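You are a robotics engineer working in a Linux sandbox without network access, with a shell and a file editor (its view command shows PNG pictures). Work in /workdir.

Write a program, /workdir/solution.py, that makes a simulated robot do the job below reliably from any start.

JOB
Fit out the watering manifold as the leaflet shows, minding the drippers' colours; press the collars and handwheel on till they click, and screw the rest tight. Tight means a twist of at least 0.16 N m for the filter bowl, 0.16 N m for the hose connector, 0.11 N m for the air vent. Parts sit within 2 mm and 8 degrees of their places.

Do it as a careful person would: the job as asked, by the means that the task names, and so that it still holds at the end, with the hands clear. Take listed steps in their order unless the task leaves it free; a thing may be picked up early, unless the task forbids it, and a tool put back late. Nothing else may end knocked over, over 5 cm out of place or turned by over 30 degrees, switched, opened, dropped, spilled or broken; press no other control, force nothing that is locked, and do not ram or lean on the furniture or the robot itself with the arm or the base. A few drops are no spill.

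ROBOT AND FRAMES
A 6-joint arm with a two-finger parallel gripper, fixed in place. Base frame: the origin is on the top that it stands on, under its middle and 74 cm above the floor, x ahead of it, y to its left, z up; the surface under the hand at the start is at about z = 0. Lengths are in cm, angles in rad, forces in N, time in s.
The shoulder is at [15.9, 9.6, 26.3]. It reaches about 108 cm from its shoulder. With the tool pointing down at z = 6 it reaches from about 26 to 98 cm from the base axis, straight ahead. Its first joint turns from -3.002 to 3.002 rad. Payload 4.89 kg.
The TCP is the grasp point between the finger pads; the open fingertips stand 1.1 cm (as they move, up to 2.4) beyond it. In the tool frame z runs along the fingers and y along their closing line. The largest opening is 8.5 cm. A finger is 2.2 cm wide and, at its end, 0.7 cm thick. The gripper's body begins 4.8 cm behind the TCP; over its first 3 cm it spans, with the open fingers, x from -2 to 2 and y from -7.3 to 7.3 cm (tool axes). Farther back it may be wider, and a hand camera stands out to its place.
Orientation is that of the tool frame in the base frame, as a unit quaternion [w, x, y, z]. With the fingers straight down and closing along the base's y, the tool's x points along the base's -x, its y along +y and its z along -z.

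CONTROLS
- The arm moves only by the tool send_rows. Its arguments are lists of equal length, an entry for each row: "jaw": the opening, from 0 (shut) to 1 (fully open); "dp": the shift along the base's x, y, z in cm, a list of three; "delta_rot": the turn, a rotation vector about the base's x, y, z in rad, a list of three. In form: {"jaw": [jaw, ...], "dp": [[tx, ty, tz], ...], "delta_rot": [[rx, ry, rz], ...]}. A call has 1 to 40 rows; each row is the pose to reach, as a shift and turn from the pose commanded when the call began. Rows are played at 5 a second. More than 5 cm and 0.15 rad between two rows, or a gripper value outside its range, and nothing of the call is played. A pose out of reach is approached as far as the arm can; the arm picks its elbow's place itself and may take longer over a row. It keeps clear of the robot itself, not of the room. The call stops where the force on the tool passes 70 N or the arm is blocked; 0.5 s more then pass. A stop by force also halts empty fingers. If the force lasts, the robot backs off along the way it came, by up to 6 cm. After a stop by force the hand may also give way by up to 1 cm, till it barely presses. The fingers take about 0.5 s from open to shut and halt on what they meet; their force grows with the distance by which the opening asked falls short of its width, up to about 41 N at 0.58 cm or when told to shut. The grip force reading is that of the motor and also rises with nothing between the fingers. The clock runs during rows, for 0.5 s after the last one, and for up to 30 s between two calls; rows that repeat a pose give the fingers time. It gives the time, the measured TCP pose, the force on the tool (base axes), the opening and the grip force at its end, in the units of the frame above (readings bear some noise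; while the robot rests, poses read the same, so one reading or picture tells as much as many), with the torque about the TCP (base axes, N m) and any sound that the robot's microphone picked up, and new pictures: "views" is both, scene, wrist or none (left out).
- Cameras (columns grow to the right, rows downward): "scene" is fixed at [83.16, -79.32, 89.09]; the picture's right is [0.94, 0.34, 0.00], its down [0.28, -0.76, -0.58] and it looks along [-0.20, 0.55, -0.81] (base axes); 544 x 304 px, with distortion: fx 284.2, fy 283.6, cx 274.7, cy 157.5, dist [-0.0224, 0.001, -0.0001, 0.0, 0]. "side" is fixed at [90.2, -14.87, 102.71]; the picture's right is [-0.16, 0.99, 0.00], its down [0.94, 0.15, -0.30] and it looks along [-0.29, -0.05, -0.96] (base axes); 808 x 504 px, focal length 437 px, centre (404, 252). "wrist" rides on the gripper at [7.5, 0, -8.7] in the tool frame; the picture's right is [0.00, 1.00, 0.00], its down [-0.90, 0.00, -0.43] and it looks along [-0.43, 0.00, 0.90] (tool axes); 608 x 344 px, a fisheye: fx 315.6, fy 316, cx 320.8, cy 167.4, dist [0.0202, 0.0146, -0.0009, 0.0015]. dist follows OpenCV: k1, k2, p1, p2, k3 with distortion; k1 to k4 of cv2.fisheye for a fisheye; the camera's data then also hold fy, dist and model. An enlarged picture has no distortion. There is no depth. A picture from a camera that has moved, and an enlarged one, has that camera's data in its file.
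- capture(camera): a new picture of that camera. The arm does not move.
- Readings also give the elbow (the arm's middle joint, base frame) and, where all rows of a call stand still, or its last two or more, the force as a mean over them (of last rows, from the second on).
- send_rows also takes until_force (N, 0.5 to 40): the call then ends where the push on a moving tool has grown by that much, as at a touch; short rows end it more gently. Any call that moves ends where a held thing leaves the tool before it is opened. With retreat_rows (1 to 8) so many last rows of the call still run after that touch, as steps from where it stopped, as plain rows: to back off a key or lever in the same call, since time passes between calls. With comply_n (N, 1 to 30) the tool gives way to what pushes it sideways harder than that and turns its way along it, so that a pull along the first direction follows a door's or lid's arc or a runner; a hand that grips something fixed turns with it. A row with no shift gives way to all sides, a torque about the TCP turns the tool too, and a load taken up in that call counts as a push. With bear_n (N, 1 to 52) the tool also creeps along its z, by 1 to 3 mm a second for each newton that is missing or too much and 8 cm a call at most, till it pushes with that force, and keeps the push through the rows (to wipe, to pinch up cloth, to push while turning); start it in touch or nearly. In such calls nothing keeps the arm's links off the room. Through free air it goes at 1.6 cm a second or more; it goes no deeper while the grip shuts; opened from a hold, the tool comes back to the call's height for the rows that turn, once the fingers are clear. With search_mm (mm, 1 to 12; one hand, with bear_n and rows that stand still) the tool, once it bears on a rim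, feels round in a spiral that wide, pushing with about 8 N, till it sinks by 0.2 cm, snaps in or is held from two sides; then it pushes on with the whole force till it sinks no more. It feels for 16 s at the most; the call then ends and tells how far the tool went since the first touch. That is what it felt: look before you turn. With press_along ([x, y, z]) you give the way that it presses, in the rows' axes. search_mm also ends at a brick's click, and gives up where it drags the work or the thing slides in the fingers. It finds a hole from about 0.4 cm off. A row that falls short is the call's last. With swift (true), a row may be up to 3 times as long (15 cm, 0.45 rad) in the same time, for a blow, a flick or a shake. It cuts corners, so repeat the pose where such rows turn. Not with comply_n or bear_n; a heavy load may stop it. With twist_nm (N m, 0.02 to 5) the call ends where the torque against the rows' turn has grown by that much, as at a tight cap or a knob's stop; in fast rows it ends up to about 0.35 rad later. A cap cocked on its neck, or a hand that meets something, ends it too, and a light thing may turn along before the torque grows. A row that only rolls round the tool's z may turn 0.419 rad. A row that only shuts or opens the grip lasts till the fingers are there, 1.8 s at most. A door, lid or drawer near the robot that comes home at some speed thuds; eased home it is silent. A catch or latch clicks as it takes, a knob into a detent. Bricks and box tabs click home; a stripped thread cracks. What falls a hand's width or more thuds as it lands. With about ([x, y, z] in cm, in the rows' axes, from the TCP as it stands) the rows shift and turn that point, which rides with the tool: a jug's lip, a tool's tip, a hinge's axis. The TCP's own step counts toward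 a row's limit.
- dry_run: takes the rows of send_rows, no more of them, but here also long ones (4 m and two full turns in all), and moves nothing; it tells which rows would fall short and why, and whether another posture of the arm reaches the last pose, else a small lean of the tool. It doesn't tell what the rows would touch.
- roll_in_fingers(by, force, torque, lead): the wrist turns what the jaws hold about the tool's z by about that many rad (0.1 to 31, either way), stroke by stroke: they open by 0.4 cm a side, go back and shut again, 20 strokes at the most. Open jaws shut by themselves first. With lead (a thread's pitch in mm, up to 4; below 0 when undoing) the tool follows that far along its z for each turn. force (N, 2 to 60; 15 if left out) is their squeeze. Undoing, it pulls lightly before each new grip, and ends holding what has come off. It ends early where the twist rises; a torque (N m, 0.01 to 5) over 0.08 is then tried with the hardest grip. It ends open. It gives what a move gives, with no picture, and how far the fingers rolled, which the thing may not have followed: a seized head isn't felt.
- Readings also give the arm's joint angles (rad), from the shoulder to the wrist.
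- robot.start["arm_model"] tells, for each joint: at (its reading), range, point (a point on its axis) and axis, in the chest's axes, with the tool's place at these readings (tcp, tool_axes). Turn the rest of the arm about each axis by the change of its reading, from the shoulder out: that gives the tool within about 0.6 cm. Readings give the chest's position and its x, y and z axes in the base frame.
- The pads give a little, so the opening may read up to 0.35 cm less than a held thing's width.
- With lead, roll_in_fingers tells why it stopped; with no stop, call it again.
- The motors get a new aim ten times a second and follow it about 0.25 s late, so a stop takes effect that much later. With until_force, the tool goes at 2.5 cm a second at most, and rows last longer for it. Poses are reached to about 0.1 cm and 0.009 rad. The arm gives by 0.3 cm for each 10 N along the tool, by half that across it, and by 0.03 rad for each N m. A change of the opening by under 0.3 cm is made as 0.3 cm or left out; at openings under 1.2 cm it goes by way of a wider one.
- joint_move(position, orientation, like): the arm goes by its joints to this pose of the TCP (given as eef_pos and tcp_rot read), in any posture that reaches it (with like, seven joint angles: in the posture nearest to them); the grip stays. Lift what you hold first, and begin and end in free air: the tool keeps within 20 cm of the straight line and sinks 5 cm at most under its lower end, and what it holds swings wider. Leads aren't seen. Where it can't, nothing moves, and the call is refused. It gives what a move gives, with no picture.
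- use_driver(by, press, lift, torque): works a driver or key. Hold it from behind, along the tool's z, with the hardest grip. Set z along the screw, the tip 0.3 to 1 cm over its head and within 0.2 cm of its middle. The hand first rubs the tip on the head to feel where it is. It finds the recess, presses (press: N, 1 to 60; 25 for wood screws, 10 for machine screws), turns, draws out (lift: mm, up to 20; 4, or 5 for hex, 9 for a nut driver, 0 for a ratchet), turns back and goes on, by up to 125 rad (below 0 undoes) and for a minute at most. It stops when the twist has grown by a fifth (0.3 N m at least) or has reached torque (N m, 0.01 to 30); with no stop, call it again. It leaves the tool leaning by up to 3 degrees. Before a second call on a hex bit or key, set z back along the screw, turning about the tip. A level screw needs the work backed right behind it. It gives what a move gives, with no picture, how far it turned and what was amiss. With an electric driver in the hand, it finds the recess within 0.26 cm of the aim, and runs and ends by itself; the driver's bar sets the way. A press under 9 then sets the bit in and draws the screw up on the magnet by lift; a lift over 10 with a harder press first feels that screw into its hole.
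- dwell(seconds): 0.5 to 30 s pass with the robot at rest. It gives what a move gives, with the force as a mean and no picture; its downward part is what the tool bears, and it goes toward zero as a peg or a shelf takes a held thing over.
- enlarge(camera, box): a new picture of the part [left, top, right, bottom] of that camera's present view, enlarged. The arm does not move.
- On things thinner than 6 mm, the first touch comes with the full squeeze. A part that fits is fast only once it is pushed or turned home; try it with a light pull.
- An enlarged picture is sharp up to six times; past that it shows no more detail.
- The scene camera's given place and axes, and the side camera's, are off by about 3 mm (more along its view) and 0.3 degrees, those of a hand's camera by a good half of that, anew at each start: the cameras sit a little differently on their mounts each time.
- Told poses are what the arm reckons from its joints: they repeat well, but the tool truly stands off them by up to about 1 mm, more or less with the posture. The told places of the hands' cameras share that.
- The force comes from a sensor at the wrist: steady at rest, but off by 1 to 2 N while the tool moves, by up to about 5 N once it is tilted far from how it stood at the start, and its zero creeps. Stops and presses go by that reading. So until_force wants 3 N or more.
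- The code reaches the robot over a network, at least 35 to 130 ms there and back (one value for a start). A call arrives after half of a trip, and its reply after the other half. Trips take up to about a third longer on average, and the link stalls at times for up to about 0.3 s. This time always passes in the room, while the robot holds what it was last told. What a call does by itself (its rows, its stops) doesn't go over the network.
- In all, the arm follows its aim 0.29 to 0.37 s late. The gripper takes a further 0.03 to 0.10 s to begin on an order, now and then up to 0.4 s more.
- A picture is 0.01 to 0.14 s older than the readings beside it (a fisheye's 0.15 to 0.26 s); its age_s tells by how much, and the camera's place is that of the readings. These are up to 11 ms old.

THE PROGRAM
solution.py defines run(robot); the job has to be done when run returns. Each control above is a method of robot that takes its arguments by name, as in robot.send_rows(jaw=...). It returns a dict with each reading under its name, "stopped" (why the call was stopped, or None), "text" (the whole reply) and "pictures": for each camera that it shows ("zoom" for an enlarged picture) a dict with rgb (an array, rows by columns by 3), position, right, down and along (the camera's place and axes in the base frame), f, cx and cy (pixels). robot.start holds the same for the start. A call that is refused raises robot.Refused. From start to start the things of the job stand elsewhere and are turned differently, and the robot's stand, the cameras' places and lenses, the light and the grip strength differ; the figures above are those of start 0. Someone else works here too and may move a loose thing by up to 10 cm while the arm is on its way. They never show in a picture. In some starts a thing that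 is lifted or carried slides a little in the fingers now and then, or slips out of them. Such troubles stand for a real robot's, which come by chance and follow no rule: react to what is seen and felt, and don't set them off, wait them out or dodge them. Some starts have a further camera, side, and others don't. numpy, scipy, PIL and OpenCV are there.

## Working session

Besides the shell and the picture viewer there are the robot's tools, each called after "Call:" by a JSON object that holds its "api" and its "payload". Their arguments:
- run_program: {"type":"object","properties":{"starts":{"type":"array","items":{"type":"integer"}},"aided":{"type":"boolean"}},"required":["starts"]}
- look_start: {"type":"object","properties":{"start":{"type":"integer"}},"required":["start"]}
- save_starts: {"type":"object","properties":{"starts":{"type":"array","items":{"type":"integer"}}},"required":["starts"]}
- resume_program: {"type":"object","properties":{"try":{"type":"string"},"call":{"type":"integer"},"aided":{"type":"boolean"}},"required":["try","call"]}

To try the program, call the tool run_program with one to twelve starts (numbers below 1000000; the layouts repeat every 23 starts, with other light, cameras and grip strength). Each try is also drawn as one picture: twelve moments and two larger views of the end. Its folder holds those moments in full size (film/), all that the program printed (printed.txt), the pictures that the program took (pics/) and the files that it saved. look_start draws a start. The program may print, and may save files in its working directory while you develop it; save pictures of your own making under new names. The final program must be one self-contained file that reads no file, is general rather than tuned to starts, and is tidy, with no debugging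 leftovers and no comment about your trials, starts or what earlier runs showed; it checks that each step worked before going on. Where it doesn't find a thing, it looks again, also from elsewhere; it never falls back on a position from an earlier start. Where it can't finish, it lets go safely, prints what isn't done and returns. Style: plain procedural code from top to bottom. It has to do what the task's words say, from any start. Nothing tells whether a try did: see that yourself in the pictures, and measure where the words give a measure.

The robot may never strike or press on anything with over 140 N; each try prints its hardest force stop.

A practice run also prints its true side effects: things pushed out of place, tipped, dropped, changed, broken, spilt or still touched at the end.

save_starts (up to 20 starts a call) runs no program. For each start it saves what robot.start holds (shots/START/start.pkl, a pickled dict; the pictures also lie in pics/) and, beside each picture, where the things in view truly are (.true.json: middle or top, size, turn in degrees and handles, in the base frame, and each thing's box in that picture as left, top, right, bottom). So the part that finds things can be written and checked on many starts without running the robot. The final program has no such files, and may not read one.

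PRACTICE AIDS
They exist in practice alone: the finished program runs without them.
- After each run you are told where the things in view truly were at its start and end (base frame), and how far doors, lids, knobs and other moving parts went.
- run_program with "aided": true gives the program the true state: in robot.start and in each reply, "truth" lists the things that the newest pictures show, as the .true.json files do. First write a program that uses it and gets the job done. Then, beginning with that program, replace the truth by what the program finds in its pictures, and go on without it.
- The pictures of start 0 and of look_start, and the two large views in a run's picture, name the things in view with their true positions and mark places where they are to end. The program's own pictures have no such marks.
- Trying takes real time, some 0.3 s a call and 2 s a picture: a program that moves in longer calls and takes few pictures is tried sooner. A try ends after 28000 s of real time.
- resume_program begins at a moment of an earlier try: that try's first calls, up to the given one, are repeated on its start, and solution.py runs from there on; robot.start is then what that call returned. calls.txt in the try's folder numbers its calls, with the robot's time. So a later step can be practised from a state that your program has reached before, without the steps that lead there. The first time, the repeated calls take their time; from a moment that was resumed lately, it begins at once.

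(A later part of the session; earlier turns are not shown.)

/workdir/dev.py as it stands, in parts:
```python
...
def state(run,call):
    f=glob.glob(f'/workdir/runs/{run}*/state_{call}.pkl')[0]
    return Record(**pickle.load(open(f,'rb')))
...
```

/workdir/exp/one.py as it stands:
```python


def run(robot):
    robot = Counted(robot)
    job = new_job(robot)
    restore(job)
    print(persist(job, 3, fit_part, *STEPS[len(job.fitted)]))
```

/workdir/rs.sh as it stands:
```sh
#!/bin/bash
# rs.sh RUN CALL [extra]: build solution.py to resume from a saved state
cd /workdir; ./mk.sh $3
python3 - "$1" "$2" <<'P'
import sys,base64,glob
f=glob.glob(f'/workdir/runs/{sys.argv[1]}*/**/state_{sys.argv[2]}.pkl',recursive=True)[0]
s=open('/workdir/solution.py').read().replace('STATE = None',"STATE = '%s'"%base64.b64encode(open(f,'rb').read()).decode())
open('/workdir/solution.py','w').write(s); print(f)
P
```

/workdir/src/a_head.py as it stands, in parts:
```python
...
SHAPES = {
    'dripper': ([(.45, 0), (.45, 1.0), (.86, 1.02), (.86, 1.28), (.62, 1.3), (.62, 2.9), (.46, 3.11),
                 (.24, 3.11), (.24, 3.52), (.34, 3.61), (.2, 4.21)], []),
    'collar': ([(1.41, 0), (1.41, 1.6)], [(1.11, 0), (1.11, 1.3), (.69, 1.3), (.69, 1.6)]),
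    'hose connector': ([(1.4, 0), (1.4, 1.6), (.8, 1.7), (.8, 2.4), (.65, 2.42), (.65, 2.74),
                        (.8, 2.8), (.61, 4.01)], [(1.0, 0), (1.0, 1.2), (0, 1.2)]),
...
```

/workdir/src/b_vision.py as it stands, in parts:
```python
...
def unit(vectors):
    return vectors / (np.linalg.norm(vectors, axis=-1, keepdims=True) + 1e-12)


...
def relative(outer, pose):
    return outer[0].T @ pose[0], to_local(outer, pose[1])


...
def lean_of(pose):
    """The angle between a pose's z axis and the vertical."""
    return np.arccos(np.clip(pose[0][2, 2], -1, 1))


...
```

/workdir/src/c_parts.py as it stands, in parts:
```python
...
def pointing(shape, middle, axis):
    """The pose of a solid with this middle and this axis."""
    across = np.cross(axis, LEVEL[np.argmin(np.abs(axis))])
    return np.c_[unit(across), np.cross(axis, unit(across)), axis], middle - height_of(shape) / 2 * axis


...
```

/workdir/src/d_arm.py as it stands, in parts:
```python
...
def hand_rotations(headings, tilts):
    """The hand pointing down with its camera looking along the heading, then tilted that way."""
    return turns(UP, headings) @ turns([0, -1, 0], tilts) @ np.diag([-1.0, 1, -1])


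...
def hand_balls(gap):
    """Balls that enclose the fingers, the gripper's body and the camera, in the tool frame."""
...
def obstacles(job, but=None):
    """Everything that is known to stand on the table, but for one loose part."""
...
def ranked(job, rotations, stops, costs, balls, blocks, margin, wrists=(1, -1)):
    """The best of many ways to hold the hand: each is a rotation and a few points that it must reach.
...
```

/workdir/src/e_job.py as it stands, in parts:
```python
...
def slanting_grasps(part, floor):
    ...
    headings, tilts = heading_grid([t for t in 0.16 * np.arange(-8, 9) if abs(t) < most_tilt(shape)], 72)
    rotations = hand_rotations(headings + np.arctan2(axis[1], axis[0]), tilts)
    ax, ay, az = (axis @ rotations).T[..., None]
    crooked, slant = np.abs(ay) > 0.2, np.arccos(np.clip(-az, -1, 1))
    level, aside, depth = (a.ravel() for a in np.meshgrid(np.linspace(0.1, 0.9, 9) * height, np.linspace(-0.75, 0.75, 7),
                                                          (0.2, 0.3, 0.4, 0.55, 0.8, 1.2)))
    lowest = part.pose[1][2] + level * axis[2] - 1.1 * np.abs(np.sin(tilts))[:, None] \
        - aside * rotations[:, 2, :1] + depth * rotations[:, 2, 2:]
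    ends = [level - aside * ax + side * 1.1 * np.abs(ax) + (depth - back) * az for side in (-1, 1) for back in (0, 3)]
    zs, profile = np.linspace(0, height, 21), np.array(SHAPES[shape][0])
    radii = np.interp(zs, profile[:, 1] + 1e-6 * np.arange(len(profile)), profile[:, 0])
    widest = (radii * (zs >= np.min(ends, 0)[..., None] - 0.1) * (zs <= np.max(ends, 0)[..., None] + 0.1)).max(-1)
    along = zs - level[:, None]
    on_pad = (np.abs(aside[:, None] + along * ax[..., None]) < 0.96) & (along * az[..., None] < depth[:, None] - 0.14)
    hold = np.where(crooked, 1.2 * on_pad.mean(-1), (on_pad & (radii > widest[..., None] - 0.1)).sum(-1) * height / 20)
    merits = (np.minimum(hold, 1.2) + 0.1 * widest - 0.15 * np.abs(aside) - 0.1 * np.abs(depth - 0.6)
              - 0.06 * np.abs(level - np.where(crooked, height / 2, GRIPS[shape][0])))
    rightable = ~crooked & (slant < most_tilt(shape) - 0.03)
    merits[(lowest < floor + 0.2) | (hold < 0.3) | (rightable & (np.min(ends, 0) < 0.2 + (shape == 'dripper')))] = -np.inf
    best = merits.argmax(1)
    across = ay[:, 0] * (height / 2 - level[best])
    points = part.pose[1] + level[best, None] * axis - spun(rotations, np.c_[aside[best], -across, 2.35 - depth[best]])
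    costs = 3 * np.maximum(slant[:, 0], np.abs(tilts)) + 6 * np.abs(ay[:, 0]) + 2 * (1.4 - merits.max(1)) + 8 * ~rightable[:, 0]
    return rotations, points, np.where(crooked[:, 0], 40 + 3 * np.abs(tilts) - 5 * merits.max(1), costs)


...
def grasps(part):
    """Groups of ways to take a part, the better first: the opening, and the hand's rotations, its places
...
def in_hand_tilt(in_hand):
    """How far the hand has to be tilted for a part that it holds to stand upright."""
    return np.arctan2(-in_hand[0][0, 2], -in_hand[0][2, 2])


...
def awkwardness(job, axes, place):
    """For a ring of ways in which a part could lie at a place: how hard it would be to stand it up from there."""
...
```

```bash
cd /workdir && sed -n 360,720p src/e_job.py; cat src/f_dbg.py
```

```text
    """Free places, among those where parts have stood, that are easy to reach from all sides; the best first."""
    known = np.array(job.spots + job.rack + [job.manifold[1]])
    spots = np.unique(np.round((known + known[:, None]).reshape(-1, 3) / 6), axis=0) * 3
    room = np.min([distances(spots + z * UP, obstacles(job)) for z in (0.5, 8)], axis=0) - radius_of(shape)
    reach = np.linalg.norm(spots - JOINT_POINTS[0] * [1, 1, 0], axis=1)
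    costs = np.maximum(9 - room, 0) + 0.5 * np.maximum(np.abs(reach - 56) - 14, 0) + 0.03 * np.linalg.norm(spots - job.hand[1], axis=1)
    return spots[room > 1.5][np.argsort(costs[room > 1.5])]


def resting_attitudes(held):
    """Rotations of the hand in which a held part could rest on the table: standing, lying, upside down,
    or else as it was found."""
    tilt = in_hand_tilt(held.pose)
    tilts = [tilt - np.sign(tilt) * quarter * np.pi / 2 for quarter in range(held.shape == 'dripper', 3)]
    return [hand_rotations(0, t) for t in tilts if abs(t) < most_tilt(held.shape) and held.square] + [held.attitude]


def awkwardness(job, axes, place):
    """For a ring of ways in which a part could lie at a place: how hard it would be to stand it up from there."""
    rotations = hand_rotations(np.arctan2(-axes[:, 1], -axes[:, 0]), 0.96)
    stops = place + UP - np.array([[2.5 + STAND_OFF], [2.5]]) * rotations[:, None, :, 2]
    blocked = np.ones(len(axes))
    blocked[[k for k, _ in ranked(job, rotations, stops, 0 * blocked, hand_balls(5), obstacles(job), 0.05)]] = 0
    return 3 * (blocked + np.roll(blocked, 1) + np.roll(blocked, -1)) * (abs(axes[0, 2]) < 0.7)


def set_down(job):
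    """Put the held part on a free place, as nearly upright as can be, so that it can be taken better."""
    held, balls = job.held, hand_balls(job.held.release)
    for attitude, place in [(a, place) for a in resting_attitudes(held) for place in free_spots(job, held.shape)[:12]]:
        rotations = turns(UP, np.linspace(-np.pi, np.pi, 24, endpoint=False)) @ attitude
        lowest = min(lowest_point(held.shape, compose((attitude, np.zeros(3)), held.pose)),
                     (balls[:, :3] @ attitude[2] - balls[:, 3]).min() - 0.1)
        points = (place - rotations @ middle_of(held.shape, held.pose)) * [1, 1, 0] - lowest * UP
        costs = awkwardness(job, rotations @ held.pose[0][:, 2], place)
        index = go_best(job, rotations, points[:, None] + np.outer([3, 0], UP), costs, balls, obstacles(job), 0)
        if index is not None:
            break
    else:
        raise Setback(f'there is no free place for the {held.kind}')
    settle(job, (rotations[index], points[index] + 3 * UP), 0.1)
    shift(job, -4 * UP, 0.2, until_force=4)
    check_hold(job)
    pose = held_pose(job)
    log('  set down', pose[1], 'lean', round(lean_of(pose), 2), 'tilt', round(np.pi - lean_of(job.hand), 2), 'low', round(lowest_point(held.shape, pose), 2), costs[index])  #dbg
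    let_go(job)
    part = Record(kind=held.kind, shape=held.shape, pose=standing(pose[1]), merit=1.0)
    if lean_of(pose) >= 0.1 or not held.square or held.shape == 'dripper':
        job.lost = pose[1] * [1, 1, 0]
        part = examine(job, held.kind, middle_of(held.shape, pose))
    if part is not None:
        job.lost = None
        remember(job, part)


def seat_ways(job, shape, at, in_hand):
    """Ways to hold a part upright well above its seat, close above it, and on it."""
    home, _, _, over = SEATS[shape]
    feet = to_world(job.manifold, [at + (z,) for z in (max(over + 1.3, 10), over + 1.3, home)])
    return upright_ways(in_hand, feet, yaw_of(job.manifold))


def postures_for(job, shape, at):
    """The postures of the wrist in which a part can be fitted."""
    rotations, stops = seat_ways(job, shape, at, upright_grip(shape))
    balls, blocks = hand_balls(GRIPS[shape][2] + 0.9), obstacles(job)
    return {np.sign(joints[4]) for _, joints in ranked(job, rotations, stops, np.zeros(24), balls, blocks, 0)}


def is_seated(job, part, at, slack=0.0):
    """Whether a part that has been seen stands at its home on the manifold, or at most slack above it."""
    off = to_local(job.manifold, part.pose[1]) - (at + (SEATS[part.shape][0],))
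    return np.linalg.norm(off[:2]) < 0.4 and -0.22 < off[2] < 0.22 + slack and lean_of(part.pose) < 0.14 + 0.2 * slack


def fetch(job, kind, at):
    """Get a part of this kind into the hand so that it can be fitted, unless one lies on the seat and
    only wants pressing home."""
    for _ in range(10):
        if job.held is not None:
            if can_be_fitted(job.held):
                return
            set_down(job)
        if job.lost is not None or not any(part.kind == kind for part in job.loose):
            survey(job, kind)
        parts = [part for part in job.loose if part.kind == kind]
        if not parts:
            raise Setback(f'no {kind} is to be seen')
        part = min(parts, key=lambda p: abs(np.linalg.norm(p.pose[1]) - 50) - 100 * (lean_of(p.pose) + p.pose[1][2]))
        if part.shape not in TIGHT and is_seated(job, part, at, 0.3) and job.presses < 2:
            return forget(job, middle_of(part.shape, part.pose), 0.1)
        pose = approach(job, part, postures_for(job, part.shape, at))
        if pose is None:
            drag(job, part)
            continue
        off = find_again(job, part)
        if off is not None:
            part.pose = part.pose[0], part.pose[1] + off
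            grip(job, part, (pose[0], pose[1] + off))
    raise Setback(f'the {kind} cannot be taken upright')


# ---------------------------------------------------------------------------------------------
# Fitting a part

def manifold_behind_hand(job):
    """The manifold's model, with what is in the hand hiding some of it."""
    model = manifold_model(job.fitted, with_board=True)
    if job.held is not None:
        model.screens = [(job.held.shape, relative(job.manifold, held_pose(job)))]
    return model


def check_manifold(job, view, at):
    """Measure the manifold anew, and search for it if it is no longer there."""
    before = to_world(job.manifold, at + (0,))
    pose, quality = fit([view], job.manifold, manifold_behind_hand(job), (.3, .3, 0, 0, 0, .01), pivot=at + (0,))
    if quality < 0.3:
        log('  manifold quality', quality)  #dbg
        found = [(pose, quality + 0.05), fit_manifold(view, job.manifold, job.fitted),
                 spot_manifold(view, job.manifold[1], 14, job.fitted)]
        pose, quality = max(found, key=lambda f: f[1])
    if quality < 0.2:
        view = look_at(job, job.manifold[1], 42)
        pose, quality = spot_manifold(view, job.manifold[1], 24, job.fitted)
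        job.manifold = pose if quality > 0.25 else job.manifold
        raise Setback('the manifold is not where it was')
    job.manifold = pose
    if np.linalg.norm(to_world(pose, at + (0,)) - before) > 0.8:
        raise Setback('the manifold has moved')
    return quality  #dbg


def measure_held(job, close):
    """Measure how the part lies in the fingers, in case it has slid."""
    shape = job.held.shape
    if shape == 'filter seal':
        close.focal, close.gap = close.focal * [job.gap / GRIPS[shape][2], 1], GRIPS[shape][2]
    middle, model, start = GRIPS[shape][0] * UP, make_model([(shape, standing((0, 0)))]), held_pose(job)
    start = job.hand[0] @ turn([0, in_hand_tilt(job.held.pose), 0]) @ np.diag([-1.0, 1, -1]), start[1]
    kept = slide(close, start, model, (.25, .12, 0, 0, 0, 0))
    kept, quality = fit([close], kept, model, (.3, .1, .03, 0, .005, 0), (5, 3, 2, 2), middle)
    fits = [(kept, quality + 0.1)]
    if quality < 0.62:
        eye = to_local(kept, close.pose[1]) - middle
        for depth in (0, -0.4, -0.8, -1.3, 0.4):
            pose = nudged(kept, np.r_[eye * depth / eye[2] * [1, 0, 1], 0, 0, 0])
            pose = slide(close, pose, model, (.9, 0, 0, 0, .3, 0), middle)
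            fits.append(fit([close], pose, model, (.3, .05, .4, 0, .15, 0), (7, 5, 3, 2, 2), middle))
    pose, quality = max(fits, key=lambda f: f[1])
    log('  held', job.held.pose[1], [(to_local(job.hand, p[1]).round(2).tolist(), round(float(in_hand_tilt(relative(job.hand, p))), 2), round(q, 2)) for p, q in (fits[0], max(fits[1:] or fits, key=lambda f: f[1]))], 'SLID' * (pose is not kept))  #dbg
    job.held.pose = relative(job.hand, pose)


def line_up(job, at):
    """Carry the held part to its seat and hold it upright just above that. Gives the seat's place."""
    shape = job.held.shape
    job.held.tries += 1
    rotations, stops = seat_ways(job, shape, at, job.held.pose)
    index = go_best(job, rotations, stops, np.zeros(24), hand_balls(GRIPS[shape][2] + 0.9), obstacles(job), 0)
    if index is None:
        raise Setback(f'there is no free way to the seat of the {job.held.kind}')
    if stops[index, 0, 2] > stops[index, 1, 2] + 1:
        check_manifold(job, look(job), at)
        shift(job, stops[index, 1] - job.hand[1], 0.8, until_force=8)
        check_hold(job)
    view = look(job)
    quality = check_manifold(job, view, at)
    close = look_closely(job, view, to_world(held_pose(job), 0.3 * height_of(shape) * UP), 2.5 + radius_of(shape))
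    fine, fineness = fit([close], job.manifold, manifold_behind_hand(job), (.1, .1, 0, 0, 0, 0), (5, 3, 2))
    log('  seat', to_world(job.manifold, at + (0,)), round(quality, 2), fine[1] - job.manifold[1], round(fineness, 2))  #dbg
    seat = to_world(job.manifold, at + (0,)) + 0.5 * (fine[1] - job.manifold[1]) * (fineness > 0.2)
    measure_held(job, close)
    if not can_be_fitted(Record(**{**vars(job.held), 'tries': 0})):
        raise Setback(f'the {job.held.kind} has slid in the fingers')
    rotation = upright_ways(job.held.pose, [seat], yaw_of(job.manifold))[0][index]
    settle(job, (rotation, seat + (SEATS[shape][3] + 0.4) * UP - rotation @ job.held.pose[1]), 0.04)
    check_hold(job)
    return seat


def tell(job, tag, reply):  #dbg
    extra = {k: v for k, v in reply.items() if k in ('fingers rolled', 'strokes')}  #dbg
    log('   ', tag, reply['time_s'], held_pose(job)[1] if job.held else job.hand[1], 'F', job.force, 'gap', job.gap, 'STOP' * bool(reply['stopped']), extra or '')  #dbg


def push(job, force, way=0.0):
    """Push down with this force, after a free way of at most that length, and ease off again."""
    more = max(force - max(job.force[2], 0), 4)
    reply = shift(job, -(max(way, 0) + 0.055 * more + 0.2) * UP, 0.15 if force < 12 else 0.1, until_force=more)
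    tell(job, f'push {force}', reply)  #dbg
    if job.force[2] > 6:
        shift(job, 0.025 * job.force[2] * UP)
    check_hold(job)


def lower(job, seat):
    """Lower the held part until it rests on its seat, and feel for the way in if it stops on a rim."""
    home, rest, rim, over = SEATS[job.held.shape]
    if over > rim + 1:
        reply = shift(job, seat + (rim + 0.4) * UP - held_pose(job)[1], 0.3, until_force=9)
        tell(job, 'down', reply)  #dbg
        if not reply['stopped']:
            settle(job, (job.hand[0], job.hand[1] + seat + (rim + 0.35) * UP - held_pose(job)[1]), 0.06)
    push(job, 10, foot_height(job) - rest)
    if foot_height(job) > rest + 0.22:
        reply = send(job, np.zeros((10, 3)), bear_n=12, search_mm=4, press_along=[0, 0, -1])
        tell(job, 'search', reply)  #dbg
        check_hold(job)
    if foot_height(job) > rest + 0.22:
        shift(job, (over + 1 - foot_height(job)) * UP, 0.5)
        check_hold(job)
        raise Setback(f'the {job.held.kind} does not go onto its seat')
    log('    off', ((held_pose(job)[1] - seat) @ job.hand[0])[:2])  #dbg


def screw(job):
    """Turn the part between the fingers until it is tight. One that binds early, or never, is undone."""
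    rolled, bound = 0.0, False
    while rolled < 34 and not bound:
        reply = note(job, job.robot.roll_in_fingers(by=24 if rolled == 0 else 6, force=20, lead=2,
                                                    torque=1.7 * TIGHT[job.held.shape]))
        tell(job, 'roll', reply)  #dbg
        rolled += max(reply['fingers rolled'], 1)
        bound = 'twist' in (reply['stopped'] or '')
    if bound and rolled > 12:
        return True
    reply = note(job, job.robot.roll_in_fingers(by=-min(rolled, 20) - 3, force=30, lead=-2))
    tell(job, 'undo', reply)  #dbg
    return False


def press(job):
    """Press the held part home; a collar or the handwheel until it clicks."""
    shape = job.held.shape
    for force in PRESSING[shape][0]:
        if not (shape in SNAPPING and 'snap' in job.heard):
            push(job, force)
    return shape not in SNAPPING or 'snap' in job.heard


def press_with_fingertips(job, shape, at):
    """Press on the top of a part that lies on its seat, if need be harder than it can be pushed in the grip."""
    forces, opening = PRESSING[shape]
    job.presses += 1
    top = SEATS[shape][1] + height_of(shape) + tip_length(opening)
    rotations = hand_rotations(np.linspace(-np.pi, np.pi, 24, endpoint=False) + yaw_of(job.manifold), 0)
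    stops = np.tile(to_world(job.manifold, [at + (top + 3.5,), at + (top - 0.3,)]), (24, 1, 1))
    index = go_best(job, rotations, stops, np.zeros(24), hand_balls(opening), obstacles(job), 0)
    if index is None:
        raise Setback(f'there is no free way to the {shape}')
    set_opening(job, opening)
    settle(job, (rotations[index], stops[index, 0]))
    push(job, 10, 3.5)
    push(job, forces[-1] + 4)
    if shape in SNAPPING and 'snap' not in job.heard:
        reply = send(job, np.zeros((8, 3)), bear_n=52)
        tell(job, 'bear', reply)  #dbg
    shift(job, 5 * UP, 0.8)
    set_opening(job, GRIPS[shape][2] + 0.9)
    return shape not in SNAPPING or 'snap' in job.heard


def inspect(job, kind, at):
    """Look at a part that has been let go on its seat, in doubt from three sides. Gives it as seen, or None."""
    shape, view = KINDS[kind][0], look(job)
    job.manifold = fit([view], job.manifold, manifold_behind_hand(job), (.3, .3, 0, 0, 0, .01), pivot=at + (0,))[0]
    home = compose(job.manifold, standing(at, SEATS[shape][0]))
    middle = middle_of(shape, home)
    close = look_closely(job, view, middle, 2.5 + radius_of(shape))
    part = shifted(close, kind, home, (0.06, 0.06, 1), solids_near(job, middle))
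    log('  inspect', part.pose[1] - home[1], round(part.merit, 2))  #dbg
    if part.merit > 0.45 and is_seated(job, part, at):
        return part
    check_manifold(job, look_at(job, middle, 25), at)
    return examine(job, kind, middle)


def fit_part(job, kind, at):
    """Fetch a part, make it fast on its seat, and check that it is."""
    shape, fast = KINDS[kind][0], False
    fetch(job, kind, at)
    job.heard = ''
    if job.held is not None:
        lower(job, line_up(job, at))
        fast = screw(job) if shape in TIGHT else press(job)
        let_go(job)
    if not fast and shape not in TIGHT:
        fast = press_with_fingertips(job, shape, at)
    part = inspect(job, kind, at)
    if part is None:
        job.lost = to_world(job.manifold, at + (0,))
        raise Setback(f'the {kind} is not on its seat')
    if not (fast and is_seated(job, part, at)):
        remember(job, part)
        raise Setback(f'the {kind} has not gone home')
    job.wanted[kind], job.presses = job.wanted[kind] - 1, 0
    job.fitted.append((shape, standing(at, SEATS[shape][0])))


# ---------------------------------------------------------------------------------------------
# The job

def get_ready(job):
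    find_manifold(job)
    calibrate_camera(job)
    survey(job)


def withdraw(job):
    """Put down whatever is still in the hand, and take the hand well clear of the work."""
    if job.held is not None:
        set_down(job)
    if job.manifold is not None:
        look_at(job, job.manifold[1], 42)


def persist(job, tries, step, *arguments):
    """Carry out a step, anew after each setback. Tells whether it has worked in the end."""
    for _ in range(tries):
        checkpoint(job, (step.__name__,) + arguments[:1])  #dbg
        try:
            step(job, *arguments)
            return True
        except (Setback, job.robot.Refused) as setback:
            print(f'Setback: {setback}.')
            log('SETBACK', setback, job.robot.calls)  #dbg
    return False


def new_job(robot):
    """All that is known about the robot, the table and the progress of the work."""
    job = Record(robot=robot, opening=FULL_OPENING, mount=np.zeros(6), manifold=None, leaflet=None, rack=[], loose=[],
                 fitted=[], lost=None, spots=[], held=None, heard='', presses=0,
                 wanted={kind: KINDS[kind][1] for kind in KINDS})
    note(job, robot.start)
    return job


def run(robot):
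    robot = Counted(robot)  #dbg
    job = new_job(robot)
    going = restore(job) or persist(job, 3, get_ready)
    while going and len(job.fitted) < len(STEPS):
        going = persist(job, 8, fit_part, *STEPS[len(job.fitted)])
    persist(job, 3, withdraw)
    left = [kind for kind, _ in STEPS[len(job.fitted):]]
    print(f"Not fitted: {', '.join(left)}." if left else 'The manifold is fitted out.')
    print('calls', robot.calls, 'time', robot.clock)  #dbg
import base64, pickle  #dbg
STATE = None  #dbg
class Counted:  #dbg
    def __init__(self, robot): self.__dict__.update(inner=robot, calls=0, start=robot.start, Refused=robot.Refused, clock=robot.start.get('time_s', 0))  #dbg
    def __getattr__(self, name):  #dbg
        def call(**k):  #dbg
            self.calls += 1  #dbg
            r = getattr(self.inner, name)(**k)  #dbg
            self.clock = r.get('time_s') or self.clock  #dbg
            return r  #dbg
        return call  #dbg
def checkpoint(job, tag):  #dbg
    log('==', len(job.fitted), tag, 'call', job.robot.calls, 't', job.robot.clock)  #dbg
    pickle.dump({**{k: v for k, v in vars(job).items() if k != 'robot'}, 'calls': job.robot.calls}, open(f'state_{job.robot.calls}.pkl', 'wb'))  #dbg
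def restore(job):  #dbg
    if STATE is None: return False  #dbg
    state = pickle.loads(base64.b64decode(STATE))  #dbg
    job.robot.calls = state.pop('calls')  #dbg
    vars(job).update(state); note(job, job.robot.start)  #dbg
    return True  #dbg
```

```bash
cd /workdir && cat src/c_parts.py; cat t26.py dev.py
```

```text
# ---------------------------------------------------------------------------------------------
# Finding the parts

def ramp(values, zero, one):
    return np.clip((values - zero) / (one - zero), 0, 1)


def likeness(view, kind):
    """How much each pixel has the colour of this kind of part, from 0 to 1."""
    if kind in view.colours:
        return view.colours[kind]
    hue, spread, strength, darkest, brightest = KINDS[kind][2]
    tone = view.tone - view.wood
    red, yellow, bright = tone[..., 0] - tone[..., 1], tone[..., 1] - tone[..., 2], tone.mean(2)
    lit = ramp(bright, darkest - 20, darkest + 5) * ramp(bright, brightest + 10, brightest - 20)
    chroma, warmth = np.hypot(red, yellow), view.wood[0] - view.wood[2]
    if hue is None:
        colour = ramp(-(red + yellow), 0.2 * warmth, 0.9 * warmth + 2) * ramp(chroma - warmth, 30, 15)
    else:
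        off = np.abs(wrap(np.arctan2(yellow, red) - np.radians(hue))) / np.radians(spread)
        colour = ramp(off, 1.1, 0.6) * ramp(chroma / strength, 0.35, 0.9) * ramp(chroma / strength, 5, 3.5)
    view.colours[kind] = (lit * colour).astype(np.float32)
    return view.colours[kind]


def skin(shape):
    """Points spread over the outside of a solid."""
    profile = np.array(SHAPES[shape][0], float)
    heights = np.linspace(RACK[1] - RACK[0] + 0.1 if shape == 'dripper' else 0.02, height_of(shape) - 0.02, 9)
    radii = np.interp(heights, profile[:, 1] + 1e-6 * np.arange(len(profile)), profile[:, 0])
    a = np.linspace(0, 2 * np.pi, 16, endpoint=False)
    return np.stack([np.outer(radii, np.cos(a)), np.outer(radii, np.sin(a)), np.outer(heights, a ** 0)], -1).reshape(-1, 3)


def coverage(view, image, shape, pose):
    """How well the image's bright patch matches the silhouette of a solid, from -1 to 1."""
    points = skin(shape)
    seen = in_sight(view, to_world(pose, points))
    if seen.mean() < 0.6:
        return 0.0
    inner = points * [0.86, 0.86, 0.9] + 0.05 * height_of(shape) * UP
    inside = sample(image, project(view, to_world(pose, inner[seen]))[None]).mean()
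    hull = cv2.convexHull(project(view, to_world(pose, points)).astype(np.float32))[:, 0]
    rim, along = polygon_points(hull, 1.5)
    rim = rim + along[:, ::-1] * [1, -1] * (1.5 + 0.3 * pixels_per_cm(view, pose[1]))
    return float(inside - sample(image, rim[None]).mean())


def patches(view, image, middle, span, z, radius):
    """The places at height z, within a square, where the image has a bright patch of that radius."""
    steps = np.arange(-span, span, 0.25)
    plane = np.stack(np.meshgrid(steps + middle[0], steps + middle[1], [z]), -1)[:, :, 0]
    flat = sample(image, project(view, plane))
    blobs = cv2.GaussianBlur(flat, (0, 0), 2.8 * radius) - cv2.GaussianBlur(flat, (0, 0), 7 * radius)
    peaks = (blobs == cv2.dilate(blobs, np.ones((9, 9)))) & (blobs > 0.1)
    places = plane[peaks][np.argsort(-blobs[peaks])]
    return places[in_sight(view, places)]


def middle_of(shape, pose):
    return to_world(pose, height_of(shape) / 2 * UP)


def size_of(shape):
    """The diameter of the ball round a solid."""
    return 2 * np.linalg.norm(np.array(SHAPES[shape][0]) - [0, height_of(shape) / 2], axis=1).max()


def pointing(shape, middle, axis):
    """The pose of a solid with this middle and this axis."""
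    across = np.cross(axis, LEVEL[np.argmin(np.abs(axis))])
    return np.c_[unit(across), np.cross(axis, unit(across)), axis], middle - height_of(shape) / 2 * axis


def lowest_point(shape, pose):
    """The height of a solid's lowest point."""
    r, z = np.array(SHAPES[shape][0]).T
    return pose[1][2] + (z * pose[0][2, 2] - r * np.sin(lean_of(pose))).min()


def colour_patches(view, image, shape, middle, span, z, hidden):
    """The places at height z, within a square and not hidden, where the image has a patch of a part's size."""
    places = patches(view, image, middle, span, z, radius_of(shape))
    return places[distances(np.linspace(places, np.tile(view.pose[1], (len(places), 1)), 60), hidden).min(0) > 0]


def shifted(view, kind, pose, spans, screens=()):
    """The part that best fits a view once it is shifted by up to spans along the base's axes."""
    shape, frame, spans = KINDS[kind][0], (LEVEL, pose[1]), np.r_[spans, 0, 0, 0]
    model = make_model([(shape, relative(frame, pose))], [(other, relative(frame, place)) for other, place in screens])
    frame, quality = fit([view], slide(view, frame, model, spans), model, spans / 2, (3, 2, 1.5))
    pose = pose[0], frame[1]
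    return Record(kind=kind, shape=shape, pose=pose, merit=quality + 0.3 * coverage(view, likeness(view, kind), shape, pose))


def spot(view, kind, middle, span, hidden):
    """What looks like parts of one kind that stand upright within a square: drippers in their rack,
    the others on the table."""
    shape = KINDS[kind][0]
    image, height, floor = likeness(view, kind), height_of(shape), RACK[0] * (shape == 'dripper')
    found = []
    for place in colour_patches(view, image, shape, middle, span, floor + 0.6 * height, hidden)[:20]:
        if coverage(view, image, shape, standing(place, floor)) > 0.05:
            away = 0.05 * height * unit((place - view.pose[1]) * [1, 1, 0])
            poses = [standing(place + k * away, floor) for k in range(-4, 3)]
            found.append(shifted(view, kind, max(poses, key=lambda p: coverage(view, image, shape, p)), (0.6, 0.6, 0)))
    return found


def evidence(view, kind, shrink):
    """Nine shrunk pictures: how clearly an edge runs near each pixel in each of eight directions, and
    how much the pixel has a part's colour; each against its surroundings."""
    pixels = np.dstack(np.meshgrid(*(np.arange(size) for size in view.size)))
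    near = np.ones((int(2.5 * shrink) | 1,) * 2)
    layers = [cv2.dilate(edge_strength(view, pixels, np.array([[np.cos(a), np.sin(a)]])).astype(np.float32), near)
              for a in np.arange(8) * np.pi / 8] + [likeness(view, kind)]
    layers = [cv2.resize(layer, None, fx=1 / shrink, fy=1 / shrink, interpolation=cv2.INTER_AREA) for layer in layers]
    return np.array([layer - cv2.blur(layer, (width, width)) for layer, width in zip(layers, [13] * 8 + [81])])


def rough_poses(views, kind, point, blocks):
    """The poses near a point, in any attitude, in which a part best matches several close views.

    For each direction of its axis, its outline is laid over each view at all shifts. The shifts
    that belong to one place of its middle are then added up; that place has to be near some support."""
    shape = KINDS[kind][0]
    size, model = size_of(shape), make_model([(shape, standing((0, 0)))])
    across = np.arange(-3, 3.01, size / 30)
    middles = np.stack(np.meshgrid(point[0] + across, point[1] + across, np.arange(0.4, 7.5, size / 30)), -1).reshape(-1, 3)
    room = np.minimum(distances(middles, blocks), middles[:, 2])
    middles = middles[(room > 0.25) & (room < size / 2 + 0.3)]
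    turn_by, rise_by = np.arange(400) * 2.39996, np.linspace(-1, 1, 400)
    axes = np.c_[np.cos(turn_by), np.sin(turn_by), 0 * turn_by] * np.sqrt(1 - rise_by ** 2)[:, None] + rise_by[:, None] * UP
    axes = axes[200:] if shape in REVERSIBLE else axes
    scores = np.zeros((len(axes), len(middles)), np.float32)
    for view in views:
        nominal = np.r_[point[:2], 2.0]
        shrink = pixels_per_cm(view, nominal) * size / 40
        layers = np.pad(evidence(view, kind, shrink), ((0, 0), (40, 40), (40, 40)))
        cells = np.clip(np.rint((project(view, middles) + 0.5) / shrink - 0.5).astype(int), 0, layers.shape[1] - 81)
        low, extent = cells.min(0), np.ptp(cells, axis=0) + 1
        windows = np.lib.stride_tricks.sliding_window_view(layers, extent[::-1], (1, 2))
        zoom = np.rint(14 * to_local(view.pose, nominal)[2] / to_local(view.pose, middles)[:, 2]).astype(int)
        zooms, zoom = np.unique(zoom, return_inverse=True)
        bare = Record(**{**vars(view), 'hand': None, 'size': (3000, 3000)})
        for axis, score in zip(axes, scores):
            pose = pointing(shape, nominal, axis)
            points, tangents = visible_edges(bare, pose, model)
            keep = np.linspace(0, len(points) - 1, 60).astype(int)
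            pixels, _, normals = picture_normals(view, points[keep], tangents[keep])
            pixels = np.vstack([pixels, project(view, to_world(pose, 0.85 * skin(shape)[::7] + 0.075 * height_of(shape) * UP))])
            layer = np.r_[np.rint(np.arctan2(normals[:, 1], normals[:, 0]) * 8 / np.pi).astype(int) % 8, [8] * (len(pixels) - 60)]
            x, y = (np.rint((pixels - project(view, nominal)) / shrink * zooms[:, None, None] / 14).astype(int) + 40 + low).T
            score += windows[layer[:, None], y, x].mean(0)[zoom, cells[:, 1] - low[1], cells[:, 0] - low[0]]
    best, found = scores.argmax(1), []
    for k in np.argsort(-scores.max(1)):
        if all(axes[k] @ axis < 0.9 or np.linalg.norm(middles[best[k]] - middle) > 0.8 for middle, axis in found):
            found.append((middles[best[k]], axes[k]))
    return [pointing(shape, middle, axis) for middle, axis in found[:6]]


def flipped(shape, pose):
    return pointing(shape, middle_of(shape, pose), -pose[0][:, 2])


def refine(views, kind, pose, screens):
    """Fit a part's pose freely to several close views, from a pose that may be some millimetres off."""
    shape = KINDS[kind][0]
    for reaches in ((8, 7, 6, 5), (5, 5, 4, 4), (3, 3, 2.5)):
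        model = make_model([(shape, standing((0, 0)))], [(other, relative(pose, place)) for other, place in screens])
        pose, quality = fit(views, pose, model, (0.3, 0.3, 0.3, 0.2, 0.2, 0), reaches, height_of(shape) / 2 * UP)
    merit = quality + 0.3 * np.mean([coverage(view, likeness(view, kind), shape, pose) for view in views])
    return Record(kind=kind, shape=shape, pose=pose, merit=merit)


def solids_near(job, point):
    """The known solids that may hide something at this point."""
    solids = manifold_solids(job) + [(part.shape, part.pose) for part in job.loose]
    return [(shape, pose) for shape, pose in solids if np.linalg.norm(middle_of(shape, pose) - point) < 9]


def locate(job, views, kind, point):
    """The part of this kind that several close views show near a point, in whatever attitude."""
    shape, screens = KINDS[kind][0], solids_near(job, point)
    poses = rough_poses(views, kind, point, obstacles(job))
    seats = [compose(job.manifold, standing(at, SEATS[shape][1])) for step, at in STEPS[len(job.fitted):] if step == kind]
    poses += [pose for pose in seats if np.linalg.norm((pose[1] - point)[:2]) < 3]
    part = max((refine(views, kind, pose, screens) for pose in poses), key=lambda p: p.merit)
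    part = max((refine(views, kind, pose, screens) for pose in (part.pose, flipped(shape, part.pose))), key=lambda p: p.merit)
    if shape in REVERSIBLE and lean_of(part.pose) > np.pi / 2:
        part.pose = flipped(shape, part.pose)
    on_board = (np.abs(to_local(job.manifold, middle_of(shape, part.pose))[:2]) < BOARD[:2]).all()
    above = lowest_point(shape, part.pose) - BOARD[2] * on_board
    sight = np.mean([unit(part.pose[1] - view.pose[1]) for view in views], 0)
    part.pose = part.pose[0], part.pose[1] - sight / sight[2] * above * (abs(above) < 0.25)
    return part
from dev import *
job=state('031_start463',387)
place=np.array([63.,-42,0])
print(free_spots(job,'dripper')[:12])
h=np.linspace(-np.pi,np.pi,24,endpoint=False)
for t in (0.8,0.96):
  rot=hand_rotations(h,t)
  stops = place + UP - np.array([[2.5 + STAND_OFF], [2.5]]) * rot[:, None, :, 2]
  for w in (1,-1):
    J=joints_for(np.repeat(rot[:,None],2,1),stops,w)
    ok=np.isfinite(J).all((1,2))
    c=np.full(24,np.nan); c[ok]=clearance(J[ok],hand_balls(5),obstacles(job)).min(1)
    print(t,w,c.round(1))
part=Record(shape='dripper',kind='x',pose=pointing('dripper',np.array([50,-20,.75]),unit(np.array([-1,0,-.12]))))
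r,p,c=slanting_grasps(part,0)
for k in np.argsort(c)[:8]: print(c[k],np.pi-lean_of((r[k],0)),part.pose[0][:,2]@r[k],relative((r[k],p[k]),part.pose)[1])
import glob,json,pickle,time,os,sys
import numpy as np,cv2
np.set_printoptions(precision=3,suppress=True,linewidth=200)
exec(''.join(open(f).read() for f in sorted(glob.glob('/workdir/src/[a-y]_*.py'))))
import cam as _cam
load=_cam.load
things,start=_cam.things,_cam.start
CT=np.array([[0,1,0],[-.9022,0,-.4313],[-.4313,0,.9022]])
def wview(f,gap=8.5):
    c=_cam.load(f);W=np.array([c['right'],c['down'],c['along']]).T;R=W@CT
    return make_view(c,(R,c['position']-R@CAMERA_AT),gap)
def draw(im,view,pose,model,col=(255,0,255),k=1):
    for p in project(view,visible_edges(view,pose,model)[0]): cv2.circle(im,(int((p[0]+.5)*k*8-4),int((p[1]+.5)*k*8-4)),5,col,-1,cv2.LINE_AA,3)
def tile(ims,cols,out='/workdir/pics/m.png',size=None):
    if size: ims=[cv2.resize(i,size,interpolation=cv2.INTER_AREA) for i in ims]
    ims=list(ims)
    while len(ims)%cols: ims.append(ims[0]*0)
    cv2.imwrite(out,np.vstack([np.hstack(ims[i:i+cols]) for i in range(0,len(ims),cols)]))
def yaw_of(p): return np.degrees(np.arctan2(p[0][1,0],p[0][0,0]))
def state(run,call):
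    f=glob.glob(f'/workdir/runs/{run}*/state_{call}.pkl')[0]
    return Record(**pickle.load(open(f,'rb')))
def gview(g,mount,wide=None):
    v=make_view(g['picture'],g['hand'],g['gap']); remount(v,mount); v.wood=v.wood if wide is None else wood_tone(make_view(wide["picture"]).tone); return v
def drops(pattern='runs/02[6-9]*'):
    for f in sorted(glob.glob(f'/workdir/{pattern}/drop_*.pkl'),key=lambda f:(f.split('/')[-2],int(f.split('_')[-1][:-4]))):
        d=Record(**pickle.load(open(f,'rb'))); d.job=Record(**d.job); d.name=f.split('/')[-2][9:]+'/'+f.split('_')[-1][:-4]
        yield d
```

```bash
cd /workdir && python3 - <<'P'
s=open('src/e_job.py').read()
old=s[s.index("    ends = [level - aside * ax + side * 1.1"):s.index("    hold = np.where(crooked")]
new='''    deepest = level - aside * ax - 1.1 * np.abs(ax) + depth * az
    zs, profile = np.linspace(0, height, 29), np.array(SHAPES[shape][0])
    radii = np.interp(zs, profile[:, 1] + 1e-6 * np.arange(len(profile)), profile[:, 0])
    along = zs - level[:, None]
    beside, beyond = np.abs(aside[:, None] + along * ax[..., None]) - 1.1, along * az[..., None] - depth[:, None]
    widest = np.sqrt(np.maximum(radii ** 2 - np.maximum(beside, 0) ** 2 - np.maximum(beyond, 0) ** 2, 0).max(-1))
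    on_pad = np.maximum(beside, beyond) < -0.14
'''
s=s.replace(old,new)
s=s.replace("(radii > widest[..., None] - 0.1)).sum(-1) * height / 20)","(radii > widest[..., None] - 0.1)).sum(-1) * zs[1])")
s=s.replace("(rightable & (np.min(ends, 0) < 0.2 + (shape == 'dripper')))","(rightable & (deepest < 0.2 + 0.7 * (shape == 'dripper')))")
s=s.replace("-axes[:, 0]), 0.96)","-axes[:, 0]), 0.8)")
open('src/e_job.py','w').write(s)
P
python3 t26.py; cat t22.py
```

```text
[[ 63. -42.  -0.]
 [ 42. -15.  -0.]
 [ 60. -36.  -0.]
 [ 42. -12.  -0.]
 [ 45. -12.   0.]
 [ 60.  -9.   0.]
 [ 66. -39.   0.]
 [ 39. -15.  -0.]
 [ 66. -12.   0.]
 [ 45. -21.  -0.]
 [ 48. -12.   0.]
 [ 48.  -9.  -0.]]
0.8 1 [ nan -0.3 -2.7 -3.  -2.7 -2.7 -3.  -2.2  0.3  0.5  0.5  0.5  0.5  0.5  0.5  0.5  0.5  0.5  0.5  nan  nan  nan  nan  nan]
0.8 -1 [ nan  nan  nan  nan  nan -2.7 -3.  -2.2  0.3  nan  0.5  0.5  0.5  0.5  nan  nan  nan  nan  nan  nan  nan  nan  nan  nan]
0.96 1 [ nan  nan -3.7 -2.8 -3.1 -2.6 -3.5 -3.  -2.  -1.1 -1.1 -1.1 -1.1 -1.1 -1.1 -1.1 -1.1 -1.1  nan  nan  nan  nan  nan  nan]
0.96 -1 [ nan  nan  nan  nan  nan -2.6 -3.5 -3.   nan  nan -1.1 -1.1 -1.1 -1.1  nan  nan  nan  nan  nan  nan  nan  nan  nan  nan]
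4.977977142857142 0.96 [ 0.667  0.    -0.745] [-0.935  0.     3.932]
4.977977142857143 0.96 [-0.667  0.    -0.745] [ 0.935 -0.     3.932]
5.089367187013545 0.7999999999999998 [-0.777  0.    -0.629] [ 1.213 -0.     3.739]
5.089367187013545 0.7999999999999998 [ 0.777  0.    -0.629] [-1.213  0.     3.739]
5.2866958413437555 0.7999999999999998 [-0.775 -0.087 -0.627] [1.207 0.182 3.633]
5.286695841343756 0.7999999999999998 [ 0.775  0.087 -0.627] [-1.207 -0.182  3.633]
5.286695841343757 0.7999999999999998 [-0.775  0.087 -0.627] [ 1.207 -0.182  3.633]
5.286695841343758 0.7999999999999998 [ 0.775 -0.087 -0.627] [-1.207  0.182  3.633]
from dev import *
out=pickle.load(open('/tmp/fallen.pkl','rb'))
j=state('028_start466',612); out.append(('bowl',j,j.loose[0]))
for name,job,part in out:
    if name!='bowl': job.fitted=[(KINDS[k][0],standing(at,SEATS[KINDS[k][0]][0])) for k,at in STEPS[:[k for k,_ in STEPS].index(part.kind)+(3 if part.kind=='collar' else 0)]]
    job.loose=[p for p in job.loose if np.linalg.norm(middle_of(p.shape,p.pose)-middle_of(part.shape,part.pose))>2]
    blocks=obstacles(job); t=time.time(); res='NONE'
    for n,(opening,(rotations,stops,costs)) in enumerate(grasps(part)):
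        r=ranked(job,rotations,stops,costs,hand_balls(opening),blocks,0.05)
        if r:
            k=r[0][0]; ax=part.pose[0][:,2]@rotations[k]
            ih=relative((rotations[k],stops[k,-1]),part.pose)
            res=f'tier {n} n={len(r)} cost {costs[k]:.1f} open {opening:.1f} tilt {np.pi-lean_of((rotations[k],0)):.2f} inhand {in_hand_tilt(ih):.2f} foot {ih[1].round(2)}'
            break
    print(name,part.kind,'lean %.2f'%lean_of(part.pose),to_local(job.manifold,middle_of(part.shape,part.pose)).round(1),res,'%.1fs'%(time.time()-t))
```

```bash
cd /workdir && python3 - <<'P'
s=open('src/e_job.py').read()
s=s.replace("hand_rotations(np.arctan2(-axes[:, 1], -axes[:, 0]), 0.8)","hand_rotations(np.arctan2(axes[:, 1], axes[:, 0]), -0.96)")
open('src/e_job.py','w').write(s)
P
cat > t26.py <<'P'
from dev import *
job=state('031_start463',387)
place=np.array([63.,-42,0])
h=np.linspace(-np.pi,np.pi,24,endpoint=False)
axes=np.c_[np.cos(h),np.sin(h),0*h]
print(awkwardness(job,axes,place))
for a in axes[::2]:
    part=Record(shape='dripper',kind='x',pose=pointing('dripper',place+[0,0,.72],unit(a+[0,0,-.12])))
    for n,(opening,(rotations,stops,costs)) in enumerate(grasps(part)):
        r=ranked(job,rotations,stops,costs,hand_balls(opening),obstacles(job),0.05)
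        if r:
            k=r[0][0]; ih=relative((rotations[k],stops[k,-1]),part.pose)
            print(a.round(2),f'tier {n} n={len(r)} cost {costs[k]:.1f} open {opening:.1f} tilt {np.pi-lean_of((rotations[k],0)):.2f} inhand {in_hand_tilt(ih):.2f} foot {ih[1].round(2)}')
            break
P
python3 t26.py; python3 t22.py; ./rs.sh 028_start463 187 exp/one.py
```

```text
[0. 0. 0. 0. 0. 3. 6. 9. 9. 9. 9. 9. 9. 9. 9. 9. 9. 9. 9. 6. 3. 0. 0. 0.]
[-1. -0. -0.] tier 0 n=30 cost 5.1 open 3.1 tilt 0.80 inhand -0.89 foot [-1.21 -0.    3.74]
[-0.87 -0.5  -0.  ] tier 0 n=21 cost 5.0 open 3.1 tilt 0.96 inhand 0.73 foot [ 0.93 -0.    3.93]
[-0.5  -0.87 -0.  ] tier 0 n=15 cost 5.1 open 3.1 tilt 0.80 inhand 0.89 foot [ 1.21 -0.    3.74]
[ 0. -1. -0.] tier 0 n=10 cost 5.1 open 3.1 tilt 0.80 inhand 0.89 foot [1.21 0.   3.74]
[ 0.5  -0.87 -0.  ] tier 2 n=108 cost 13.3 open 2.9 tilt 0.16 inhand 1.53 foot [2.94 0.   2.27]
[ 0.87 -0.5  -0.  ] tier 2 n=136 cost 13.3 open 2.9 tilt 0.16 inhand 1.53 foot [2.94 0.   2.27]
[1. 0. 0.] tier 0 n=2 cost 5.8 open 3.1 tilt 0.80 inhand 0.89 foot [1.19 0.36 3.61]
[0.87 0.5  0.  ] tier 0 n=2 cost 5.3 open 3.1 tilt 0.80 inhand 0.89 foot [ 1.21 -0.18  3.63]
[0.5  0.87 0.  ] tier 2 n=95 cost 13.3 open 2.9 tilt 0.16 inhand -1.53 foot [-2.94  0.    2.27]
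[0. 1. 0.] tier 2 n=115 cost 13.3 open 2.9 tilt 0.16 inhand -1.53 foot [-2.94 -0.    2.27]
[-0.5   0.87  0.  ] tier 0 n=15 cost 5.1 open 3.1 tilt 0.80 inhand -0.89 foot [-1.21 -0.    3.74]
[-0.87  0.5   0.  ] tier 0 n=26 cost 5.1 open 3.1 tilt 0.80 inhand -0.89 foot [-1.21  0.    3.74]
466/0 blue dripper lean 1.13 [-9.5  8.4  1.3] tier 0 n=4 cost 5.1 open 3.1 tilt 0.16 inhand 0.97 foot [ 1.68 -0.    3.72] 0.7s
466/1 collar lean 1.57 [-2.9  0.9  2.5] tier 2 n=144 cost 12.4 open 4.0 tilt 0.16 inhand -1.41 foot [-0.95  0.    1.95] 1.1s
466/2 hose connector lean 1.90 [-19.3   8.7   1.2] tier 0 n=9 cost 4.1 open 4.2 tilt 0.96 inhand 0.94 foot [1.22 0.   2.76] 0.6s
466/4 handwheel lean 1.08 [ 6.2 -0.1  2.7] tier 3 n=12 cost 12.2 open 4.0 tilt 0.00 inhand 1.08 foot [ 1.54 -0.1   2.63] 1.1s
466/5 filter seal lean 0.52 [-4.8  4.6  4.1] tier 0 n=306 cost 3.8 open 5.2 tilt 0.32 inhand -0.17 foot [-0.84  0.07  2.59] 1.4s
466/6 filter screen lean 1.57 [ 1.1 -1.   2.3] tier 4 n=4 cost 33.9 open 6.6 tilt 0.16 inhand -0.16 foot [-0.  -2.5  1.8] 2.4s
466/8 collar lean 3.14 [-1.9  1.4  1.9] tier 2 n=4 cost 17.3 open 4.0 tilt 0.16 inhand -2.98 foot [0.42 0.   1.08] 1.8s
466/9 yellow dripper lean 1.70 [-17.2   5.7   0.8] tier 2 n=123 cost 13.3 open 2.9 tilt 0.16 inhand 1.54 foot [2.95 0.   2.25] 0.9s
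466/10 collar lean 1.57 [-13.   26.3   1.4] tier 0 n=10 cost 4.0 open 4.2 tilt 0.64 inhand -0.93 foot [-1.14 -0.07  2.62] 0.7s
466/11 red dripper lean 1.70 [8.6 0.3 1.8] NONE 1.7s
467/0 blue dripper lean 1.69 [-4.5  0.5  1.9] tier 4 n=168 cost 33.6 open 5.3 tilt 0.00 inhand -1.85 foot [-0.88 -1.89  1.55] 1.7s
467/1 collar lean 1.58 [-17.2  -2.4   1.4] tier 2 n=153 cost 12.4 open 4.0 tilt 0.16 inhand -1.42 foot [-0.95 -0.    1.94] 1.1s
467/2 hose connector lean 1.89 [-19.9  -2.8   1.2] tier 0 n=3 cost 4.3 open 4.2 tilt 0.96 inhand 0.93 foot [ 1.11 -0.    2.74] 0.7s
467/6 filter screen lean 1.57 [6.1 0.2 2.3] NONE 2.9s
467/8 collar lean 1.57 [-22.6 -15.6   1.4] tier 0 n=15 cost 3.7 open 4.2 tilt 0.64 inhand 0.93 foot [ 1.16 -0.    2.66] 0.7s
467/9 yellow dripper lean 1.69 [-22.8   3.3   0.8] tier 0 n=18 cost 4.7 open 3.1 tilt 0.80 inhand 0.89 foot [ 1.21 -0.    3.65] 0.6s
467/10 collar lean 0.03 [20.3 -9.8  0.8] tier 0 n=23 cost 0.0 open 4.6 tilt 0.00 inhand 0.00 foot [0.   0.   2.81] 0.0s
467/11 red dripper lean 1.70 [-6.9 -0.4  1.8] tier 4 n=70 cost 33.6 open 5.3 tilt 0.00 inhand -2.20 foot [-0.36  2.06  1.54] 1.5s
469/0 blue dripper lean 1.69 [-9.5  0.7  1.9] tier 4 n=177 cost 36.4 open 5.3 tilt 0.00 inhand -1.72 foot [-1.37 -1.2   1.59] 1.8s
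469/1 collar lean 1.57 [-16.6  10.    1.4] tier 2 n=4 cost 14.8 open 4.0 tilt 0.64 inhand -2.21 foot [-0.77 -0.    1.23] 0.9s
469/2 hose connector lean 1.90 [3.4 8.7 1.2] tier 3 n=4 cost 14.6 open 3.2 tilt 0.16 inhand -1.74 foot [-0.28 -0.33  2.01] 0.8s
469/4 handwheel lean 3.14 [ 9.3 -9.9  1.3] tier 2 n=229 cost 15.7 open 4.8 tilt 0.96 inhand 2.18 foot [ 0.74 -0.    0.94] 1.4s
469/5 filter seal lean 0.52 [10.  -7.6  2.2] tier 0 n=36 cost 4.5 open 5.2 tilt 0.00 inhand 0.49 foot [1.08 0.07 2.58] 0.8s
469/6 filter screen lean 1.57 [ 2.8 -0.1  2.3] tier 4 n=76 cost 33.4 open 6.6 tilt 0.00 inhand -1.57 foot [-0.43 -2.46  1.8 ] 2.3s
469/8 collar lean 0.00 [  5.1 -11.1   0.8] tier 0 n=23 cost 0.0 open 4.6 tilt 0.00 inhand -0.00 foot [0.   0.   2.81] 0.0s
469/9 yellow dripper lean 1.70 [-6.4 -1.   1.8] tier 4 n=4 cost 33.6 open 5.3 tilt 0.00 inhand -2.56 foot [-0.18 -2.08  1.53] 1.4s
469/10 collar lean 1.57 [-16.6  10.    1.4] tier 2 n=4 cost 14.8 open 4.0 tilt 0.64 inhand -2.21 foot [-0.77  0.    1.23] 0.8s
469/11 red dripper lean 1.69 [-19.9 -10.    0.8] tier 0 n=21 cost 5.1 open 3.1 tilt 0.80 inhand -0.89 foot [-1.22 -0.    3.73] 0.6s
bowl filter bowl lean 0.00 [35.   8.9  3.9] tier 6 n=6 cost 2.9 open 7.5 tilt 0.75 inhand -0.47 foot [-2.15  3.01  5.08] 1.1s
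1898 solution.py
/workdir/runs/028_start463/state_187.pkl
```

Call:
{"api": "resume_program", "payload": {"try": "028_start463", "call": 187}}

```text
start 463: the program ran to its end; ended at 316 s after 47 calls; force stops 0; side effects: none; picture: runs/032_start463/film.png
truly, at the start (base frame, cm): watering manifold middle [69.1, -26.9, 3.4], turned -26.0 degrees; blue dripper middle [48.6, 1.1, 2.7], turned -68.0 degrees; yellow dripper middle [47.0, 5.0, 2.7], turned -68.0 degrees; red dripper middle [45.5, 8.9, 2.7], turned -68.0 degrees; red dripper middle [49.6, 10.6, 2.7], turned -68.0 degrees; blue dripper middle [52.7, 2.8, 2.7], turned -68.0 degrees; yellow dripper middle [51.1, 6.7, 2.7], turned -68.0 degrees; filter seal middle [79.5, -46.4, 0.4], turned -32.0 degrees; filter screen middle [87.8, -35.5, 2.5], turned -35.0 degrees; locking collar middle [31.7, -9.1, 0.8], turned -12.0 degrees; locking collar middle [40.9, -25.3, 0.8], turned -31.0 degrees; locking collar middle [50.3, -17.5, 0.8], turned -29.0 degrees; locking collar middle [38.3, -1.9, 0.8], turned -46.0 degrees; locking collar middle [45.0, -3.5, 0.8], turned -43.0 degrees; locking collar middle [53.6, -7.3, 0.8], turned -66.0 degrees; filter bowl middle [98.9, -33.1, 3.9], turned -50.0 degrees
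truly, at the end (base frame, cm): watering manifold middle [69.1, -26.9, 3.4], turned -26.0 degrees; blue dripper middle [58.1, -25.4, 5.7], turned -94.0 degrees; yellow dripper middle [77.1, -34.5, 5.7], turned 180.0 degrees; red dripper middle [69.5, -30.8, 5.7], turned -94.0 degrees; red dripper middle [65.7, -29.0, 5.7], turned -109.0 degrees; blue dripper middle [73.3, -32.7, 5.7], turned -94.0 degrees; yellow dripper middle [61.9, -27.2, 5.7], turned -94.0 degrees; filter seal middle [79.5, -46.4, 0.4], turned -32.0 degrees; filter screen middle [87.8, -35.5, 2.5], turned -35.0 degrees; locking collar middle [31.7, -9.1, 0.8], turned -12.0 degrees; locking collar middle [40.9, -25.3, 0.8], turned -31.0 degrees; locking collar middle [50.3, -17.5, 0.8], turned -29.0 degrees; locking collar middle [38.3, -1.9, 0.8], turned -46.0 degrees; locking collar middle [45.0, -3.5, 0.8], turned -43.0 degrees; locking collar middle [53.6, -7.3, 0.8], turned -66.0 degrees; filter bowl middle [98.9, -33.1, 3.9], turned -50.0 degrees
True
```

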